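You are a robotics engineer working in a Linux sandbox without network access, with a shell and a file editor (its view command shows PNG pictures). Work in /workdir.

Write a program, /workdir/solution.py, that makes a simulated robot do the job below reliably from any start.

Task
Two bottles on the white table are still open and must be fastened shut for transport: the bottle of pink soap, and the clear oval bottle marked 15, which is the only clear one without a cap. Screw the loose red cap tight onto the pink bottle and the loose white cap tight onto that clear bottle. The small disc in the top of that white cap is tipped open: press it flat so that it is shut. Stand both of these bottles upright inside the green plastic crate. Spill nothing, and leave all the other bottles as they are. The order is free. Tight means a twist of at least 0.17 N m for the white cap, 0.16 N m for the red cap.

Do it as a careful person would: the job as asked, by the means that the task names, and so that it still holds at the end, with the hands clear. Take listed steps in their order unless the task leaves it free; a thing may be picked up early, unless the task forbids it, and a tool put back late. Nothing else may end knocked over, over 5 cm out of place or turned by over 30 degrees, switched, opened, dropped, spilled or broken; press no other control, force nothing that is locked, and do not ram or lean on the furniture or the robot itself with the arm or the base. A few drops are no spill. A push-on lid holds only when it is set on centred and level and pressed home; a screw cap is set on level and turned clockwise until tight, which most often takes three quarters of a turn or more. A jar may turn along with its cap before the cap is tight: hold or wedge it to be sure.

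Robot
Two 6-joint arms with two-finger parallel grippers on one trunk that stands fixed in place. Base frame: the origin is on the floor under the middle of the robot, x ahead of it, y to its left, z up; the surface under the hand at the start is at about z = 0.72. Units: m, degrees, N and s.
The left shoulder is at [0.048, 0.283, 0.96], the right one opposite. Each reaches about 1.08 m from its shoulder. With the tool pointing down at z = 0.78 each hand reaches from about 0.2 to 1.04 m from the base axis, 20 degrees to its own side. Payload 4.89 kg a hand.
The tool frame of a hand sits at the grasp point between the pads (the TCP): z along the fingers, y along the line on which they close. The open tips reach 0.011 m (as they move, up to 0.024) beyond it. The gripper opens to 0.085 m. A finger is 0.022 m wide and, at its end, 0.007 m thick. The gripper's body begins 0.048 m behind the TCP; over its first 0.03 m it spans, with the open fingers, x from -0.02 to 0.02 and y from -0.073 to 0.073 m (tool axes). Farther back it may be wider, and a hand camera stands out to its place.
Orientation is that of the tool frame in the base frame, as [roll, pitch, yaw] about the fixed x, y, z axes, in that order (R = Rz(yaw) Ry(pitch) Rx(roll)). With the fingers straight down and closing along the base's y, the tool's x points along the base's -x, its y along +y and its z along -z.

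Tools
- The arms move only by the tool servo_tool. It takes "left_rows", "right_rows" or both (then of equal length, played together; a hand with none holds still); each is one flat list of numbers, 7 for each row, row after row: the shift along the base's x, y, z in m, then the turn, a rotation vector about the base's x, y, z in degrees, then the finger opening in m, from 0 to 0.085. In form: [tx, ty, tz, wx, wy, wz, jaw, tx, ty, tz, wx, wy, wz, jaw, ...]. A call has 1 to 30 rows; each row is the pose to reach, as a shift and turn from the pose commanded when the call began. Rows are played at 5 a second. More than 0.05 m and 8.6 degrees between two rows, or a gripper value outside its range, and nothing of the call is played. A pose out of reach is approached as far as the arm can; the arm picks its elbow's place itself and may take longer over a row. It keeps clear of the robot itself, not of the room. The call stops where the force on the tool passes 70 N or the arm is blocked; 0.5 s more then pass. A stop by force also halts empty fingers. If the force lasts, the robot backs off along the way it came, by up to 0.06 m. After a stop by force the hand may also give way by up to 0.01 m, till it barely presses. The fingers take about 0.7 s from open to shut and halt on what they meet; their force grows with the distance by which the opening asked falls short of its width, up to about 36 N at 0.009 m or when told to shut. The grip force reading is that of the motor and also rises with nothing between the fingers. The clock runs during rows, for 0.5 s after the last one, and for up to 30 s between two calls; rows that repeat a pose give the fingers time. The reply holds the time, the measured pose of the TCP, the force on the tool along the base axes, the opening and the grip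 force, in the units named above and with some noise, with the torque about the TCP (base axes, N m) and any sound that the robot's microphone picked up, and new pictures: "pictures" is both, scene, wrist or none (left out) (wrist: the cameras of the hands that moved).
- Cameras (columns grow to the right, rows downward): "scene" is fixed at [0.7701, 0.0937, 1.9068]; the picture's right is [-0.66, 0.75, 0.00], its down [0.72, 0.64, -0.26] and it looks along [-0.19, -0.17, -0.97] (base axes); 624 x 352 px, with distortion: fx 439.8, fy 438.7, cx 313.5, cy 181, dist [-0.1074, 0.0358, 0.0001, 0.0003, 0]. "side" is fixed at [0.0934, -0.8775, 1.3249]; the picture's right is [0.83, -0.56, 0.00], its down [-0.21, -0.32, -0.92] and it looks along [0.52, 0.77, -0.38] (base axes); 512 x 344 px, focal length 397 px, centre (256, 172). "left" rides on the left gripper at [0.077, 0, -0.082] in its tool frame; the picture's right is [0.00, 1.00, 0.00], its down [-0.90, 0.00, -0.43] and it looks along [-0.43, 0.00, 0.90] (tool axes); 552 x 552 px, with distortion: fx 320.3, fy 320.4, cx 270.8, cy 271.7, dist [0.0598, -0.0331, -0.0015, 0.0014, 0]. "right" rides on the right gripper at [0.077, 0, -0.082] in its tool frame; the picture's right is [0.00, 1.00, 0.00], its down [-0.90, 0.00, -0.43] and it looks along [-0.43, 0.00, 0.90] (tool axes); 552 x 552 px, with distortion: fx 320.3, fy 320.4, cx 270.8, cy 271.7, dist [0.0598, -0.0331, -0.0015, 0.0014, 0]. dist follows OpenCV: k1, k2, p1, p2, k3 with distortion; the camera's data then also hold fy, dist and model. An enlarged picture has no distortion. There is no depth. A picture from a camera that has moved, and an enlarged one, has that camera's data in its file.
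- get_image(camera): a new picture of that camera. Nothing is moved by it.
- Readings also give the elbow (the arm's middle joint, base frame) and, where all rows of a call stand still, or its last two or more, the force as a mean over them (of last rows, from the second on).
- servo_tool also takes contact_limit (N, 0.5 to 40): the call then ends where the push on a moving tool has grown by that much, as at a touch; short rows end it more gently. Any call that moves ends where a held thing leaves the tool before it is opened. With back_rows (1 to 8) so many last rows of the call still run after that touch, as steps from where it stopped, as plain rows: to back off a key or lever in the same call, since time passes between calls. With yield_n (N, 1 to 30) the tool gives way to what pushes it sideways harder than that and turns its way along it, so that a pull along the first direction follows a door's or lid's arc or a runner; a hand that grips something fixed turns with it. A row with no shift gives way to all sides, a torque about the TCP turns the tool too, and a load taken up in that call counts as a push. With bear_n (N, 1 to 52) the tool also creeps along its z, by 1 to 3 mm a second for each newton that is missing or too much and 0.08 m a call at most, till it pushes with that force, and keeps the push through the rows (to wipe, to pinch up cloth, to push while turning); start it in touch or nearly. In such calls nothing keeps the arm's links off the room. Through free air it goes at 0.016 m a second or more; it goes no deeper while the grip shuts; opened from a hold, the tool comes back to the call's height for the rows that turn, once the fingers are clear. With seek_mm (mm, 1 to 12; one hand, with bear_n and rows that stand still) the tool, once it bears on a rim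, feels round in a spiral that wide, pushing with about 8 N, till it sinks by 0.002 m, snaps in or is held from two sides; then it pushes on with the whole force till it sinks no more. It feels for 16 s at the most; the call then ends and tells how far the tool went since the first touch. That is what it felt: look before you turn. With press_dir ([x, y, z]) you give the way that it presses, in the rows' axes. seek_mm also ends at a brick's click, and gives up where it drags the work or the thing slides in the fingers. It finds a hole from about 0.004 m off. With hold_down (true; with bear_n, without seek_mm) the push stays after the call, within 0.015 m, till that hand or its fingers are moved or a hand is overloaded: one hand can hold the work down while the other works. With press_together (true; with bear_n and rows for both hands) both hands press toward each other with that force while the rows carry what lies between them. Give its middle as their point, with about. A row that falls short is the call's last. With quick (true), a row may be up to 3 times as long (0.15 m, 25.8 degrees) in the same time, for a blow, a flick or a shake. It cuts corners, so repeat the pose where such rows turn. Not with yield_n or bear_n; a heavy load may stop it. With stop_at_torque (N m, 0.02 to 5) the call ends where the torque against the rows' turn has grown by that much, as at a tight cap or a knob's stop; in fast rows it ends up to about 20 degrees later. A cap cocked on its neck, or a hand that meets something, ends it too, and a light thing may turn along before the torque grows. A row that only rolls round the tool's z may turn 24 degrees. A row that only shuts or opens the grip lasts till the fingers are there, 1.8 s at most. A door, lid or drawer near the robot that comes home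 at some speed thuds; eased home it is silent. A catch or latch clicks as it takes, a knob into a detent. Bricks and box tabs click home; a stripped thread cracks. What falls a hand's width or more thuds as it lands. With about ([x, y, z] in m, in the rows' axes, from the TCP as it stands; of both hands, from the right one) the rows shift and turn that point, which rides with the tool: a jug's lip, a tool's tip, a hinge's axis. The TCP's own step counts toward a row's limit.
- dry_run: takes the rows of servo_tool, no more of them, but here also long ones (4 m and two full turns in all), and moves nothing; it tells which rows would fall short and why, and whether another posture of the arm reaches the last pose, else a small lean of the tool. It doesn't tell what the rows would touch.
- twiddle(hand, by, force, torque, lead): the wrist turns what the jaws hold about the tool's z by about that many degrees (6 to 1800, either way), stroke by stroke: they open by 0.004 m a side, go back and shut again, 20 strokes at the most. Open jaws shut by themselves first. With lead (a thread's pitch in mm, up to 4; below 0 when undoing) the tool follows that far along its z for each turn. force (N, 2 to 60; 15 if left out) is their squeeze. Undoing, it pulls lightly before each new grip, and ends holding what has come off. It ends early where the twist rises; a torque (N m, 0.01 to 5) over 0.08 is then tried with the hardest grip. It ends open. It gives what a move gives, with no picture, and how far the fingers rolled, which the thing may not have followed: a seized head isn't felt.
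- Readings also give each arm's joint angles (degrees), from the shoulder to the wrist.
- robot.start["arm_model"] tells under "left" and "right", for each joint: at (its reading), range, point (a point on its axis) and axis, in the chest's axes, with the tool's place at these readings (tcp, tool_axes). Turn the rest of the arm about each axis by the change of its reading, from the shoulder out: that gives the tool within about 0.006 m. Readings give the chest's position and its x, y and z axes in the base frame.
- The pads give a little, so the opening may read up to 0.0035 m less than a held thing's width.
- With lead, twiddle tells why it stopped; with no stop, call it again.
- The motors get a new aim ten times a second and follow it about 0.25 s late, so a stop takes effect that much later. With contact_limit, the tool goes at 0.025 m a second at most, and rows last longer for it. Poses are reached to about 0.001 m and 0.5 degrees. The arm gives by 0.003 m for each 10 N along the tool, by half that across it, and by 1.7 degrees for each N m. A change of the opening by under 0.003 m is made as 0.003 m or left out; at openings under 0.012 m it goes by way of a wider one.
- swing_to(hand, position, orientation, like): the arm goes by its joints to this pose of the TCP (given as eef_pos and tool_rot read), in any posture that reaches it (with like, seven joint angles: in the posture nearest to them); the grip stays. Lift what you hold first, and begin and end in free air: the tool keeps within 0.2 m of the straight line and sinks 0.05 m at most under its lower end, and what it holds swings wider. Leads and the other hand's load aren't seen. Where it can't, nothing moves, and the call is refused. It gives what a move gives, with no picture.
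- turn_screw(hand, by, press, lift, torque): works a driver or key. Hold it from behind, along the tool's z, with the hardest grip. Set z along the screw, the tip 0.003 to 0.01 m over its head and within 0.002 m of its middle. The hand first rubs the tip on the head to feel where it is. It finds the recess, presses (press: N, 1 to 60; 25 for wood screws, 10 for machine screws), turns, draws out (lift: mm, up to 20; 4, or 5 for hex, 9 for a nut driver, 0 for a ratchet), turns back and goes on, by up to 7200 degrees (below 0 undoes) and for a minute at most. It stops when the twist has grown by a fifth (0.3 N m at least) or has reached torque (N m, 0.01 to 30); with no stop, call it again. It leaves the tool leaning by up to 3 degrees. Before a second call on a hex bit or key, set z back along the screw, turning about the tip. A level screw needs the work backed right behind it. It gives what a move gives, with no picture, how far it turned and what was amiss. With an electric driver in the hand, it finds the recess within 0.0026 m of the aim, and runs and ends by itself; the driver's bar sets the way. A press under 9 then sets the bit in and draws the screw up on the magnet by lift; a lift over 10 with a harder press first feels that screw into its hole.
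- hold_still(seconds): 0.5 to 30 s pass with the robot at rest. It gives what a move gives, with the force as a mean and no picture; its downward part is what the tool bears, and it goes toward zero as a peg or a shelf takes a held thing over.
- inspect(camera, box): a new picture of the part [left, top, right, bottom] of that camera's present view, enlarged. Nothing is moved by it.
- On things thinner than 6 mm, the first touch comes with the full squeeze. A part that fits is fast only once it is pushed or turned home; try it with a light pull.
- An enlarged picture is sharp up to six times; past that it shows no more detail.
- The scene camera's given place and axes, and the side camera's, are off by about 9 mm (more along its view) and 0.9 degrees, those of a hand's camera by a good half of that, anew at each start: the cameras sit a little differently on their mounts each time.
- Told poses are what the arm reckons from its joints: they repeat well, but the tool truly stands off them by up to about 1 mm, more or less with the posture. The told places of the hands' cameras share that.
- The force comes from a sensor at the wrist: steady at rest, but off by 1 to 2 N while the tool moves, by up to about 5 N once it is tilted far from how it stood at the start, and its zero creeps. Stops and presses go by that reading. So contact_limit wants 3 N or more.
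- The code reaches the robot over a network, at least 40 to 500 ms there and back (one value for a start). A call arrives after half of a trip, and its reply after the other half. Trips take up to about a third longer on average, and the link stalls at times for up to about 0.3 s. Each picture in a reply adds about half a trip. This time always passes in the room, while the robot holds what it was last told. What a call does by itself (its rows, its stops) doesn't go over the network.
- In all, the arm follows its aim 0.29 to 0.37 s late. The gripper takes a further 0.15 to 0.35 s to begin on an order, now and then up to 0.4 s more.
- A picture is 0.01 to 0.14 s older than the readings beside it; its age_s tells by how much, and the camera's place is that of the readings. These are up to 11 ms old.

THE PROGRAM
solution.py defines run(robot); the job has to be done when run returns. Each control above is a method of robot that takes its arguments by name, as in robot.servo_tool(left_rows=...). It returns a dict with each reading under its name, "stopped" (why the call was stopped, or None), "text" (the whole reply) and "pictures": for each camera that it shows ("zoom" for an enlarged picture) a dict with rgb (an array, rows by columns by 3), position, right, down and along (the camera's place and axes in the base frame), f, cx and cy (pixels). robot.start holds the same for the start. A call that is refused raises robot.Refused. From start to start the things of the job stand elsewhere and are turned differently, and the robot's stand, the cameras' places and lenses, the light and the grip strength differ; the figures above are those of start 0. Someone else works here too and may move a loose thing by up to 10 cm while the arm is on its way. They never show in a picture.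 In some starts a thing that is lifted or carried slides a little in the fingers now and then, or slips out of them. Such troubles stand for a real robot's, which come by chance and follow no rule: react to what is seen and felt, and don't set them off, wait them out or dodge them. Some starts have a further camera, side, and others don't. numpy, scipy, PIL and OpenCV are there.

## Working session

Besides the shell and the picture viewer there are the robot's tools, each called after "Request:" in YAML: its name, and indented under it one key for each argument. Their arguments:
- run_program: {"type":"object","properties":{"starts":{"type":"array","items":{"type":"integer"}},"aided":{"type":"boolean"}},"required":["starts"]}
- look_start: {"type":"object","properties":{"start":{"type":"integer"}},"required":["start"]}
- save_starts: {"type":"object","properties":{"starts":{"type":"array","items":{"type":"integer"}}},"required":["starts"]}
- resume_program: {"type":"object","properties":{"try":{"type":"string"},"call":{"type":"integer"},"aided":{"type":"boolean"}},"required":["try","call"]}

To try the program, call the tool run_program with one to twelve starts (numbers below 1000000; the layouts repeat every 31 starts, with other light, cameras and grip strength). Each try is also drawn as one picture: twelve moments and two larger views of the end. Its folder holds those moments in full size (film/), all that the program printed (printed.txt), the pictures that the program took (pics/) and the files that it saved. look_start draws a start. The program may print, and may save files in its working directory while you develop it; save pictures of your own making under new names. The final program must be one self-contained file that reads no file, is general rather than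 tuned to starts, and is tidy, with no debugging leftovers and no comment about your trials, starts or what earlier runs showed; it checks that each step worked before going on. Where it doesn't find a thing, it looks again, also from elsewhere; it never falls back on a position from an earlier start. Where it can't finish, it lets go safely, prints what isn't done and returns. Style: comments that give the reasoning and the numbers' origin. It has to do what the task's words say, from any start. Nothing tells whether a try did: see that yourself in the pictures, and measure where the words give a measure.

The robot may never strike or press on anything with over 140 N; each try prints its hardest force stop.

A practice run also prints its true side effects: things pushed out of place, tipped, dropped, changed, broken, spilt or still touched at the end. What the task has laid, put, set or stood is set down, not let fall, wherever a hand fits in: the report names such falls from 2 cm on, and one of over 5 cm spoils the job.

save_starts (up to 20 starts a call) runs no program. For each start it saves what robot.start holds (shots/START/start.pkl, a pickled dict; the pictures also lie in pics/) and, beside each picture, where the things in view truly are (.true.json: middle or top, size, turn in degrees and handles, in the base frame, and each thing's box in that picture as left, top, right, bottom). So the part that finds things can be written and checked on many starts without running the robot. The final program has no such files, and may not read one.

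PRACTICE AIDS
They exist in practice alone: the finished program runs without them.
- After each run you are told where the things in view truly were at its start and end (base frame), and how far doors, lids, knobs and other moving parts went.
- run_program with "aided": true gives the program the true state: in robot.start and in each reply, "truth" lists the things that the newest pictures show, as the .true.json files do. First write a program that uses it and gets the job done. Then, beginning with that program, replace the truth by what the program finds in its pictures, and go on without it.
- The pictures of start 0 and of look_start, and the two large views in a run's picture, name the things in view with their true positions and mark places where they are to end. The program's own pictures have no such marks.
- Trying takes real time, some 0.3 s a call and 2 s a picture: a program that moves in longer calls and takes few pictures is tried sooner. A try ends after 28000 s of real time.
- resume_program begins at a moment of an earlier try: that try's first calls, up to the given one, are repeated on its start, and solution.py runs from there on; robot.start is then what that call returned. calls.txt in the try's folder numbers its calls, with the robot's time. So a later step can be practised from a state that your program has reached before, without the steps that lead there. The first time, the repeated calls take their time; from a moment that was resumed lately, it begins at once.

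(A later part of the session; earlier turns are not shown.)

Request:
run_program:
  starts: [224,225,226,227,228,229,230,231,232,233,234,235]

```text
start 224: the program ran to its end; ended at 545 s after 325 calls; force stops 0; side effects: none; picture: runs/038_start224/film.png
truly, at the start (base frame, m): pink soap bottle middle [0.588, 0.088, 0.792], turned -106.0 degrees; oil bottle middle [0.577, 0.335, 0.797], turned 32.0 degrees; first oil bottle press disc middle [0.5, 0.22, 0.745], turned to 22.0 degrees (shut 0.0, open 22.0); plastic crate middle [0.635, -0.278, 0.805], turned -70.0 degrees; red cap middle [0.51, 0.08, 0.73], turned -90.0 degrees
truly, at the end (base frame, m): pink soap bottle middle [0.654, -0.345, 0.804], turned 86.0 degrees; oil bottle middle [0.607, -0.214, 0.809], turned -88.0 degrees; first oil bottle press disc middle [0.607, -0.214, 0.894], turned to 0.3 degrees (shut 0.0, open 22.0); plastic crate middle [0.635, -0.278, 0.805], turned -70.0 degrees
truly, parts that move: first oil bottle press disc turns from 0 (shut) to 22 (open) degrees: 22 at the start, -0 to 22 on the way, 0.3 at the end; second oil bottle press disc turns from 0 (shut) to 22 (open) degrees: 0 at the start, 0 to 0 on the way, 0 at the end; third oil bottle press disc turns from 0 (shut) to 22 (open) degrees: 0 at the start, 0 to 0 on the way, 0 at the end; near sanitiser bottle press disc turns from 0 (shut) to 22 (open) degrees: 14 at the start, 14 to 14 on the way, 14 at the end
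Both bottles are shut and stand in the crate.

start 225: the program ran to its end; ended at 529 s after 321 calls; force stops 0; side effects: none; picture: runs/038_start225/film.png
truly, at the start (base frame, m): pink soap bottle middle [0.536, 0.285, 0.792], turned 127.0 degrees; oil bottle middle [0.378, 0.351, 0.797], turned 142.0 degrees; first oil bottle press disc middle [0.4, 0.27, 0.745], turned to 22.0 degrees (shut 0.0, open 22.0); plastic crate middle [0.505, -0.166, 0.805], turned -114.0 degrees; red cap middle [0.41, 0.13, 0.73], turned -90.0 degrees
truly, at the end (base frame, m): pink soap bottle middle [0.529, -0.105, 0.804], turned -44.0 degrees; oil bottle middle [0.475, -0.233, 0.809], turned -88.0 degrees; first oil bottle press disc middle [0.475, -0.233, 0.894], turned to 0.0 degrees (shut 0.0, open 22.0); plastic crate middle [0.505, -0.166, 0.805], turned -114.0 degrees
truly, parts that move: first oil bottle press disc turns from 0 (shut) to 22 (open) degrees: 22 at the start, -0 to 22 on the way, 0 at the end; near sanitiser bottle press disc turns from 0 (shut) to 22 (open) degrees: 14 at the start, 14 to 14 on the way, 14 at the end; second oil bottle press disc turns from 0 (shut) to 22 (open) degrees: 0 at the start, 0 to 0 on the way, 0 at the end; third oil bottle press disc turns from 0 (shut) to 22 (open) degrees: 0 at the start, 0 to 0 on the way, 0 at the end
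Both bottles are shut and stand in the crate.

start 226: the program ran to its end; ended at 630 s after 328 calls; force stops 0; side effects: none; picture: runs/038_start226/film.png
truly, at the start (base frame, m): pink soap bottle middle [0.722, 0.135, 0.792], turned -58.0 degrees; oil bottle middle [0.569, 0.26, 0.797], turned -50.0 degrees; first oil bottle press disc middle [0.5, 0.27, 0.745], turned to 22.0 degrees (shut 0.0, open 22.0); plastic crate middle [0.655, -0.152, 0.805], turned -93.0 degrees
truly, at the end (base frame, m): pink soap bottle middle [0.65, -0.223, 0.804], turned 135.0 degrees; oil bottle middle [0.654, -0.122, 0.809], turned 94.0 degrees; first oil bottle press disc middle [0.654, -0.122, 0.894], turned to 0.0 degrees (shut 0.0, open 22.0); plastic crate middle [0.655, -0.152, 0.805], turned -93.0 degrees
truly, parts that move: first oil bottle press disc turns from 0 (shut) to 22 (open) degrees: 22 at the start, -0 to 22 on the way, 0 at the end; second oil bottle press disc turns from 0 (shut) to 22 (open) degrees: 0 at the start, 0 to 0 on the way, 0 at the end; third oil bottle press disc turns from 0 (shut) to 22 (open) degrees: 0 at the start, 0 to 0 on the way, 0 at the end; far sanitiser bottle press disc turns from 0 (shut) to 22 (open) degrees: 0 at the start, 0 to 0 on the way, 0 at the end; eighth oil bottle press disc turns from 0 (shut) to 22 (open) degrees: 0 at the start, 0 to 0 on the way, 0 at the end
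Both bottles are shut and stand in the crate.

start 227: the program ran to its end; ended at 543 s after 326 calls; force stops 0; side effects: none; picture: runs/038_start227/film.png
truly, at the start (base frame, m): pink soap bottle middle [0.589, 0.065, 0.792], turned 128.0 degrees; oil bottle middle [0.578, 0.153, 0.797], turned -167.0 degrees; first oil bottle press disc middle [0.45, 0.17, 0.745], turned to 22.0 degrees (shut 0.0, open 22.0); plastic crate middle [0.591, -0.3, 0.805], turned -16.0 degrees; white cap middle [0.45, 0.17, 0.731], turned -90.0 degrees
truly, at the end (base frame, m): pink soap bottle middle [0.657, -0.321, 0.804], turned -44.0 degrees; oil bottle middle [0.521, -0.285, 0.809], turned 95.0 degrees; first oil bottle press disc middle [0.521, -0.285, 0.894], turned to 0.0 degrees (shut 0.0, open 22.0); plastic crate middle [0.591, -0.3, 0.805], turned -16.0 degrees; white cap middle [0.521, -0.285, 0.88], turned 89.0 degrees
truly, parts that move: first oil bottle press disc turns from 0 (shut) to 22 (open) degrees: 22 at the start, -0 to 22 on the way, 0 at the end; second oil bottle press disc turns from 0 (shut) to 22 (open) degrees: 0 at the start, 0 to 0 on the way, 0 at the end; third oil bottle press disc turns from 0 (shut) to 22 (open) degrees: 0 at the start, 0 to 0 on the way, 0 at the end; near sanitiser bottle press disc turns from 0 (shut) to 22 (open) degrees: 14 at the start, 14 to 14 on the way, 14 at the end; far sanitiser bottle press disc turns from 0 (shut) to 22 (open) degrees: 0 at the start, 0 to 0 on the way, 0 at the end; eighth oil bottle press disc turns from 0 (shut) to 22 (open) degrees: 0 at the start, 0 to 0 on the way, 0 at the end; ninth oil bottle press disc turns from 0 (shut) to 22 (open) degrees: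 0 at the start, 0 to 0 on the way, 0 at the end
Both bottles are shut and stand in the crate.

start 228: the program ran to its end; ended at 513 s after 329 calls; force stops 0; side effects: none; picture: runs/038_start228/film.png
truly, at the start (base frame, m): pink soap bottle middle [0.7, 0.099, 0.792], turned -41.0 degrees; oil bottle middle [0.589, 0.333, 0.797], turned 152.0 degrees; first oil bottle press disc middle [0.5, 0.17, 0.745], turned to 22.0 degrees (shut 0.0, open 22.0); plastic crate middle [0.643, -0.292, 0.805], turned 82.0 degrees; white cap middle [0.5, 0.17, 0.731], turned -90.0 degrees
truly, at the end (base frame, m): pink soap bottle middle [0.65, -0.221, 0.804], turned 150.0 degrees; oil bottle middle [0.632, -0.36, 0.809], turned -86.0 degrees; first oil bottle press disc middle [0.632, -0.36, 0.894], turned to 0.0 degrees (shut 0.0, open 22.0); plastic crate middle [0.643, -0.292, 0.805], turned 82.0 degrees
truly, parts that move: first oil bottle press disc turns from 0 (shut) to 22 (open) degrees: 22 at the start, 0 to 22 on the way, 0 at the end; second oil bottle press disc turns from 0 (shut) to 22 (open) degrees: 0 at the start, 0 to 0 on the way, 0 at the end; third oil bottle press disc turns from 0 (shut) to 22 (open) degrees: 0 at the start, 0 to 0 on the way, 0 at the end; near sanitiser bottle press disc turns from 0 (shut) to 22 (open) degrees: 14 at the start, 14 to 14 on the way, 14 at the end; far sanitiser bottle press disc turns from 0 (shut) to 22 (open) degrees: 0 at the start, 0 to 0 on the way, 0 at the end; eighth oil bottle press disc turns from 0 (shut) to 22 (open) degrees: 0 at the start, 0 to 0 on the way, 0 at the end
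Both bottles are shut and stand in the crate.

start 229: the program ran to its end; ended at 649 s after 392 calls; force stops 0; side effects: none; picture: runs/038_start229/film.png
truly, at the start (base frame, m): pink soap bottle middle [0.541, 0.236, 0.792], turned -46.0 degrees; oil bottle middle [0.588, 0.358, 0.797], turned -136.0 degrees; first oil bottle press disc middle [0.4, 0.17, 0.745], turned to 22.0 degrees (shut 0.0, open 22.0); plastic crate middle [0.441, -0.246, 0.805], turned -82.0 degrees; white cap middle [0.4, 0.17, 0.731], turned -90.0 degrees
truly, at the end (base frame, m): pink soap bottle middle [0.428, -0.179, 0.804], turned 145.0 degrees; oil bottle middle [0.446, -0.316, 0.809], turned -89.0 degrees; first oil bottle press disc middle [0.446, -0.316, 0.894], turned to 0.0 degrees (shut 0.0, open 22.0); plastic crate middle [0.441, -0.246, 0.805], turned -82.0 degrees; white cap middle [0.446, -0.316, 0.88], turned -102.0 degrees
truly, parts that move: first oil bottle press disc turns from 0 (shut) to 22 (open) degrees: 22 at the start, -0 to 22 on the way, 0 at the end; near sanitiser bottle press disc turns from 0 (shut) to 22 (open) degrees: 14 at the start, 14 to 14 on the way, 14 at the end; second oil bottle press disc turns from 0 (shut) to 22 (open) degrees: 0 at the start, 0 to 0 on the way, 0 at the end; fourth oil bottle press disc turns from 0 (shut) to 22 (open) degrees: 0 at the start, 0 to 0 on the way, 0 at the end
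Going on from a fresh look, since the left arm stopped in row 6 (left hand): the held thing left the tool; the commanded pose is now the measured one.
Both bottles are shut and stand in the crate.

start 230: the program ran to its end; ended at 521 s after 320 calls; force stops 0; side effects: none; picture: runs/038_start230/film.png
truly, at the start (base frame, m): pink soap bottle middle [0.387, 0.018, 0.792], turned 69.0 degrees; oil bottle middle [0.39, 0.32, 0.797], turned -124.0 degrees; first oil bottle press disc middle [0.45, 0.22, 0.745], turned to 22.0 degrees (shut 0.0, open 22.0); plastic crate middle [0.571, -0.341, 0.805], turned -20.0 degrees
truly, at the end (base frame, m): pink soap bottle middle [0.638, -0.368, 0.804], turned -102.0 degrees; oil bottle middle [0.505, -0.32, 0.809], turned 93.0 degrees; first oil bottle press disc middle [0.505, -0.32, 0.894], turned to 0.4 degrees (shut 0.0, open 22.0); plastic crate middle [0.571, -0.341, 0.805], turned -20.0 degrees; white cap middle [0.505, -0.32, 0.88], turned 57.0 degrees
truly, parts that move: first oil bottle press disc turns from 0 (shut) to 22 (open) degrees: 22 at the start, 0.1 to 22 on the way, 0.4 at the end
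Both bottles are shut and stand in the crate.

start 231: the program ran to its end; ended at 521 s after 321 calls; force stops 0; side effects: none; picture: runs/038_start231/film.png
truly, at the start (base frame, m): pink soap bottle middle [0.574, 0.009, 0.792], turned -169.0 degrees; oil bottle middle [0.697, 0.32, 0.797], turned -102.0 degrees; first oil bottle press disc middle [0.5, 0.22, 0.745], turned to 22.0 degrees (shut 0.0, open 22.0); plastic crate middle [0.563, -0.319, 0.805], turned 72.0 degrees; white cap middle [0.5, 0.22, 0.731], turned -90.0 degrees
truly, at the end (base frame, m): pink soap bottle middle [0.585, -0.253, 0.804], turned 22.0 degrees; oil bottle middle [0.542, -0.385, 0.809], turned 89.0 degrees; first oil bottle press disc middle [0.542, -0.385, 0.894], turned to 1.6 degrees (shut 0.0, open 22.0); plastic crate middle [0.563, -0.319, 0.805], turned 72.0 degrees; white cap middle [0.542, -0.385, 0.88], turned 25.0 degrees
truly, parts that move: first oil bottle press disc turns from 0 (shut) to 22 (open) degrees: 22 at the start, -0 to 22 on the way, 1.6 at the end; third oil bottle press disc turns from 0 (shut) to 22 (open) degrees: 0 at the start, 0 to 0 on the way, 0 at the end; near sanitiser bottle press disc turns from 0 (shut) to 22 (open) degrees: 14 at the start, 14 to 14 on the way, 14 at the end; second oil bottle press disc turns from 0 (shut) to 22 (open) degrees: 0 at the start, 0 to 0 on the way, 0 at the end; fourth oil bottle press disc turns from 0 (shut) to 22 (open) degrees: 0 at the start, 0 to 0 on the way, 0 at the end
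Both bottles are shut and stand in the crate.

start 232: the program ran to its end; ended at 458 s after 304 calls; force stops 0; side effects: none; picture: runs/038_start232/film.png
truly, at the start (base frame, m): pink soap bottle middle [0.623, 0.132, 0.792], turned 169.0 degrees; oil bottle middle [0.688, 0.423, 0.797], turned 91.0 degrees; first oil bottle press disc middle [0.5, 0.22, 0.745], turned to 22.0 degrees (shut 0.0, open 22.0); plastic crate middle [0.537, -0.221, 0.805], turned 98.0 degrees
truly, at the end (base frame, m): pink soap bottle middle [0.523, -0.154, 0.804], turned 2.0 degrees; oil bottle middle [0.542, -0.294, 0.809], turned -92.0 degrees; first oil bottle press disc middle [0.542, -0.294, 0.894], turned to 1.2 degrees (shut 0.0, open 22.0); plastic crate middle [0.537, -0.221, 0.805], turned 98.0 degrees
truly, parts that move: first oil bottle press disc turns from 0 (shut) to 22 (open) degrees: 22 at the start, -0 to 22 on the way, 1.2 at the end; second oil bottle press disc turns from 0 (shut) to 22 (open) degrees: 0 at the start, 0 to 0 on the way, 0 at the end; third oil bottle press disc turns from 0 (shut) to 22 (open) degrees: 0 at the start, 0 to 0 on the way, 0 at the end; near sanitiser bottle press disc turns from 0 (shut) to 22 (open) degrees: 14 at the start, 14 to 14 on the way, 14 at the end; fourth oil bottle press disc turns from 0 (shut) to 22 (open) degrees: 0 at the start, 0 to 0 on the way, 0 at the end
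Both bottles are shut and stand in the crate.

start 233: the program ran to its end; ended at 534 s after 324 calls; force stops 0; side effects: none; picture: runs/038_start233/film.png
truly, at the start (base frame, m): pink soap bottle middle [0.369, -0.049, 0.792], turned 73.0 degrees; oil bottle middle [0.601, 0.367, 0.797], turned -111.0 degrees; first oil bottle press disc middle [0.4, 0.17, 0.745], turned to 22.0 degrees (shut 0.0, open 22.0); plastic crate middle [0.506, -0.349, 0.805], turned 162.0 degrees; near sanitiser bottle press disc middle [0.911, 0.272, 0.882], turned to 14.0 degrees (shut 0.0, open 22.0); white cap middle [0.912, 0.271, 0.868], turned -52.0 degrees
truly, at the end (base frame, m): pink soap bottle middle [0.57, -0.371, 0.804], turned -95.0 degrees; oil bottle middle [0.438, -0.331, 0.809], turned 87.0 degrees; first oil bottle press disc middle [0.438, -0.331, 0.894], turned to 0.9 degrees (shut 0.0, open 22.0); plastic crate middle [0.506, -0.349, 0.805], turned 162.0 degrees; white cap middle [0.438, -0.331, 0.88], turned 49.0 degrees; red cap middle [0.57, -0.371, 0.87], turned 5.0 degrees
truly, parts that move: first oil bottle press disc turns from 0 (shut) to 22 (open) degrees: 22 at the start, -0 to 22 on the way, 0.9 at the end; near sanitiser bottle press disc turns from 0 (shut) to 22 (open) degrees: 14 at the start, 14 to 14 on the way, 14 at the end; fourth oil bottle press disc turns from 0 (shut) to 22 (open) degrees: 0 at the start, 0 to 0 on the way, 0 at the end; second oil bottle press disc turns from 0 (shut) to 22 (open) degrees: 0 at the start, 0 to 0 on the way, 0 at the end
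Both bottles are shut and stand in the crate.

start 234: the program ran to its end; ended at 584 s after 354 calls; force stops 0; side effects: none; picture: runs/038_start234/film.png
truly, at the start (base frame, m): pink soap bottle middle [0.428, 0.036, 0.792], turned 2.0 degrees; oil bottle middle [0.456, 0.154, 0.797], turned -109.0 degrees; first oil bottle press disc middle [0.5, 0.22, 0.745], turned to 22.0 degrees (shut 0.0, open 22.0); plastic crate middle [0.656, -0.276, 0.805], turned 163.0 degrees; white cap middle [0.5, 0.22, 0.731], turned -90.0 degrees; red cap middle [0.51, 0.08, 0.73], turned -90.0 degrees
truly, at the end (base frame, m): pink soap bottle middle [0.722, -0.304, 0.804], turned -165.0 degrees; oil bottle middle [0.59, -0.258, 0.809], turned 86.0 degrees; first oil bottle press disc middle [0.59, -0.258, 0.894], turned to 0.0 degrees (shut 0.0, open 22.0); plastic crate middle [0.656, -0.276, 0.805], turned 163.0 degrees
truly, parts that move: first oil bottle press disc turns from 0 (shut) to 22 (open) degrees: 22 at the start, -0 to 22 on the way, 0 at the end; third oil bottle press disc turns from 0 (shut) to 22 (open) degrees: 0 at the start, 0 to 0 on the way, 0 at the end; eighth oil bottle press disc turns from 0 (shut) to 22 (open) degrees: 0 at the start, 0 to 0 on the way, 0 at the end
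Going on from a fresh look, since the right arm stopped in row 5 (right hand): the held thing left the tool; the commanded pose is now the measured one.
Both bottles are shut and stand in the crate.

start 235: the program ran to its end; ended at 472 s after 326 calls; force stops 0; side effects: none; picture: runs/038_start235/film.png
truly, at the start (base frame, m): pink soap bottle middle [0.636, 0.174, 0.792], turned -4.0 degrees; oil bottle middle [0.674, 0.345, 0.797], turned -38.0 degrees; first oil bottle press disc middle [0.5, 0.27, 0.745], turned to 22.0 degrees (shut 0.0, open 22.0); plastic crate middle [0.649, -0.267, 0.805], turned 62.0 degrees; white cap middle [0.5, 0.27, 0.731], turned -90.0 degrees; near sanitiser bottle press disc middle [1.011, 0.372, 0.882], turned to 14.0 degrees (shut 0.0, open 22.0); white cap middle [1.012, 0.372, 0.868], turned -52.0 degrees; maroon rag middle [0.867, 0.28, 0.731], its own corners [[0.827, 0.418, 0.721], [0.751, 0.193, 0.727], [0.926, 0.182, 0.724], [0.961, 0.33, 0.725]], 63% lying open
truly, at the end (base frame, m): pink soap bottle middle [0.678, -0.202, 0.804], turned -171.0 degrees; oil bottle middle [0.619, -0.331, 0.809], turned 95.0 degrees; first oil bottle press disc middle [0.619, -0.331, 0.894], turned to 0.0 degrees (shut 0.0, open 22.0); plastic crate middle [0.649, -0.267, 0.805], turned 62.0 degrees
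truly, parts that move: first oil bottle press disc turns from 0 (shut) to 22 (open) degrees: 22 at the start, -0 to 22 on the way, 0 at the end; near sanitiser bottle press disc turns from 0 (shut) to 22 (open) degrees: 14 at the start, 14 to 14 on the way, 14 at the end; second oil bottle press disc turns from 0 (shut) to 22 (open) degrees: 0 at the start, 0 to 0 on the way, 0 at the end; third oil bottle press disc turns from 0 (shut) to 22 (open) degrees: 0 at the start, 0 to 0 on the way, 0 at the end; fourth oil bottle press disc turns from 0 (shut) to 22 (open) degrees: 0 at the start, 0 to 0 on the way, 0 at the end; far sanitiser bottle press disc turns from 0 (shut) to 22 (open) degrees: 0 at the start, 0 to 0 on the way, 0 at the end
Both bottles are shut and stand in the crate.
```

```bash
cd /workdir; cmp solution.py runs/038_start235/solution.py && cmp solution.py runs/028_start200/solution.py && echo "solution.py is the file that ran in all three batches"
python3 dev/lint.py; echo "--- leftovers:"; grep -nE "say\(|report\(|open\(|pickle|truth|aided|TODO|debug|trial|start [0-9]|earlier run" solution.py; echo "--- prints and imports:"; grep -nE "print\(|^import|^from" solution.py
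echo "--- recoveries:"; grep -c "Going on" runs/0{28,32,38}_*/printed.txt | grep -v ":0"
python3 - <<'E'
from PIL import Image, ImageDraw
ims=[]
for d in ('032_start217','032_start220','032_start222','038_start229','038_start234'):
    im=Image.open(f'/workdir/runs/{d}/film.png').convert('RGB').crop((0,0,1280,600)).resize((960,450)); ImageDraw.Draw(im).text((90,2),d,fill='yellow'); ims.append(im)
m=Image.new('RGB',(1920,1350))
for i,im in enumerate(ims): m.paste(im,(960*(i%2),450*(i//2)))
m.save('/workdir/dev/slips_final.png')
E
```

```text
solution.py is the file that ran in all three batches
unused globals {'run'}
unread attrs set()
--- leftovers:
--- prints and imports:
16:from contextlib import suppress
17:from itertools import chain, product
19:import cv2
20:import numpy as np
21:from scipy.spatial.transform import Rotation
1541:            print(f"Not done for the {bottle.name}: {', '.join(filter(None, steps[bottle.stage:]))}.")
1551:            print("Both bottles are shut and stand in the crate.")
1554:            print(f"Going on from a fresh look, since {trouble}.")
--- recoveries:
runs/028_start201/printed.txt:1
runs/028_start207/printed.txt:1
runs/032_start213/printed.txt:1
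runs/032_start217/printed.txt:2
runs/032_start220/printed.txt:1
runs/032_start222/printed.txt:1
runs/032_start223/printed.txt:1
runs/038_start229/printed.txt:1
runs/038_start234/printed.txt:1
```

View /workdir/dev/slips_final.png

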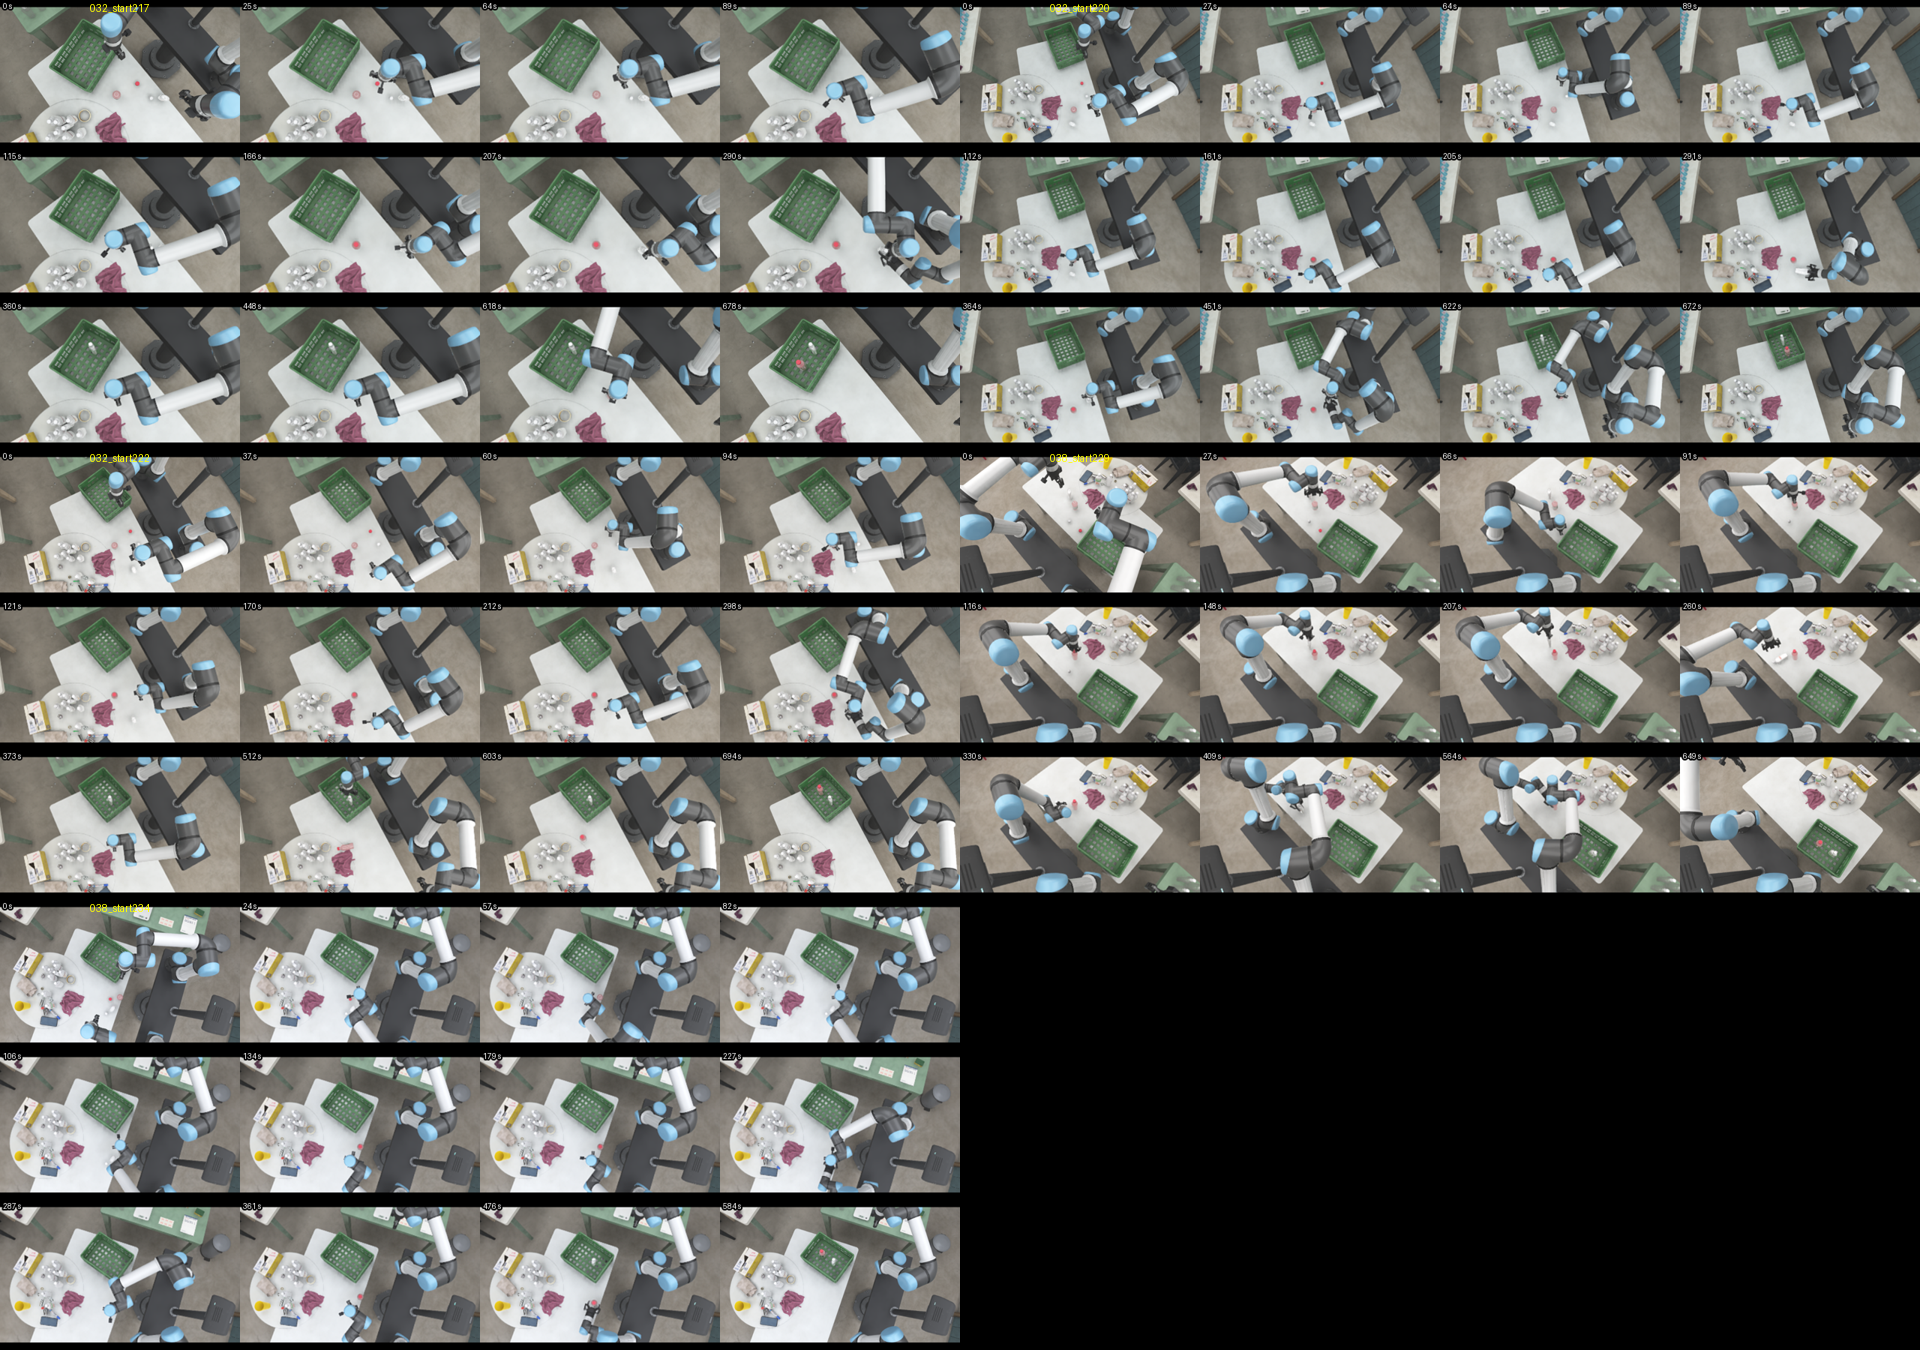

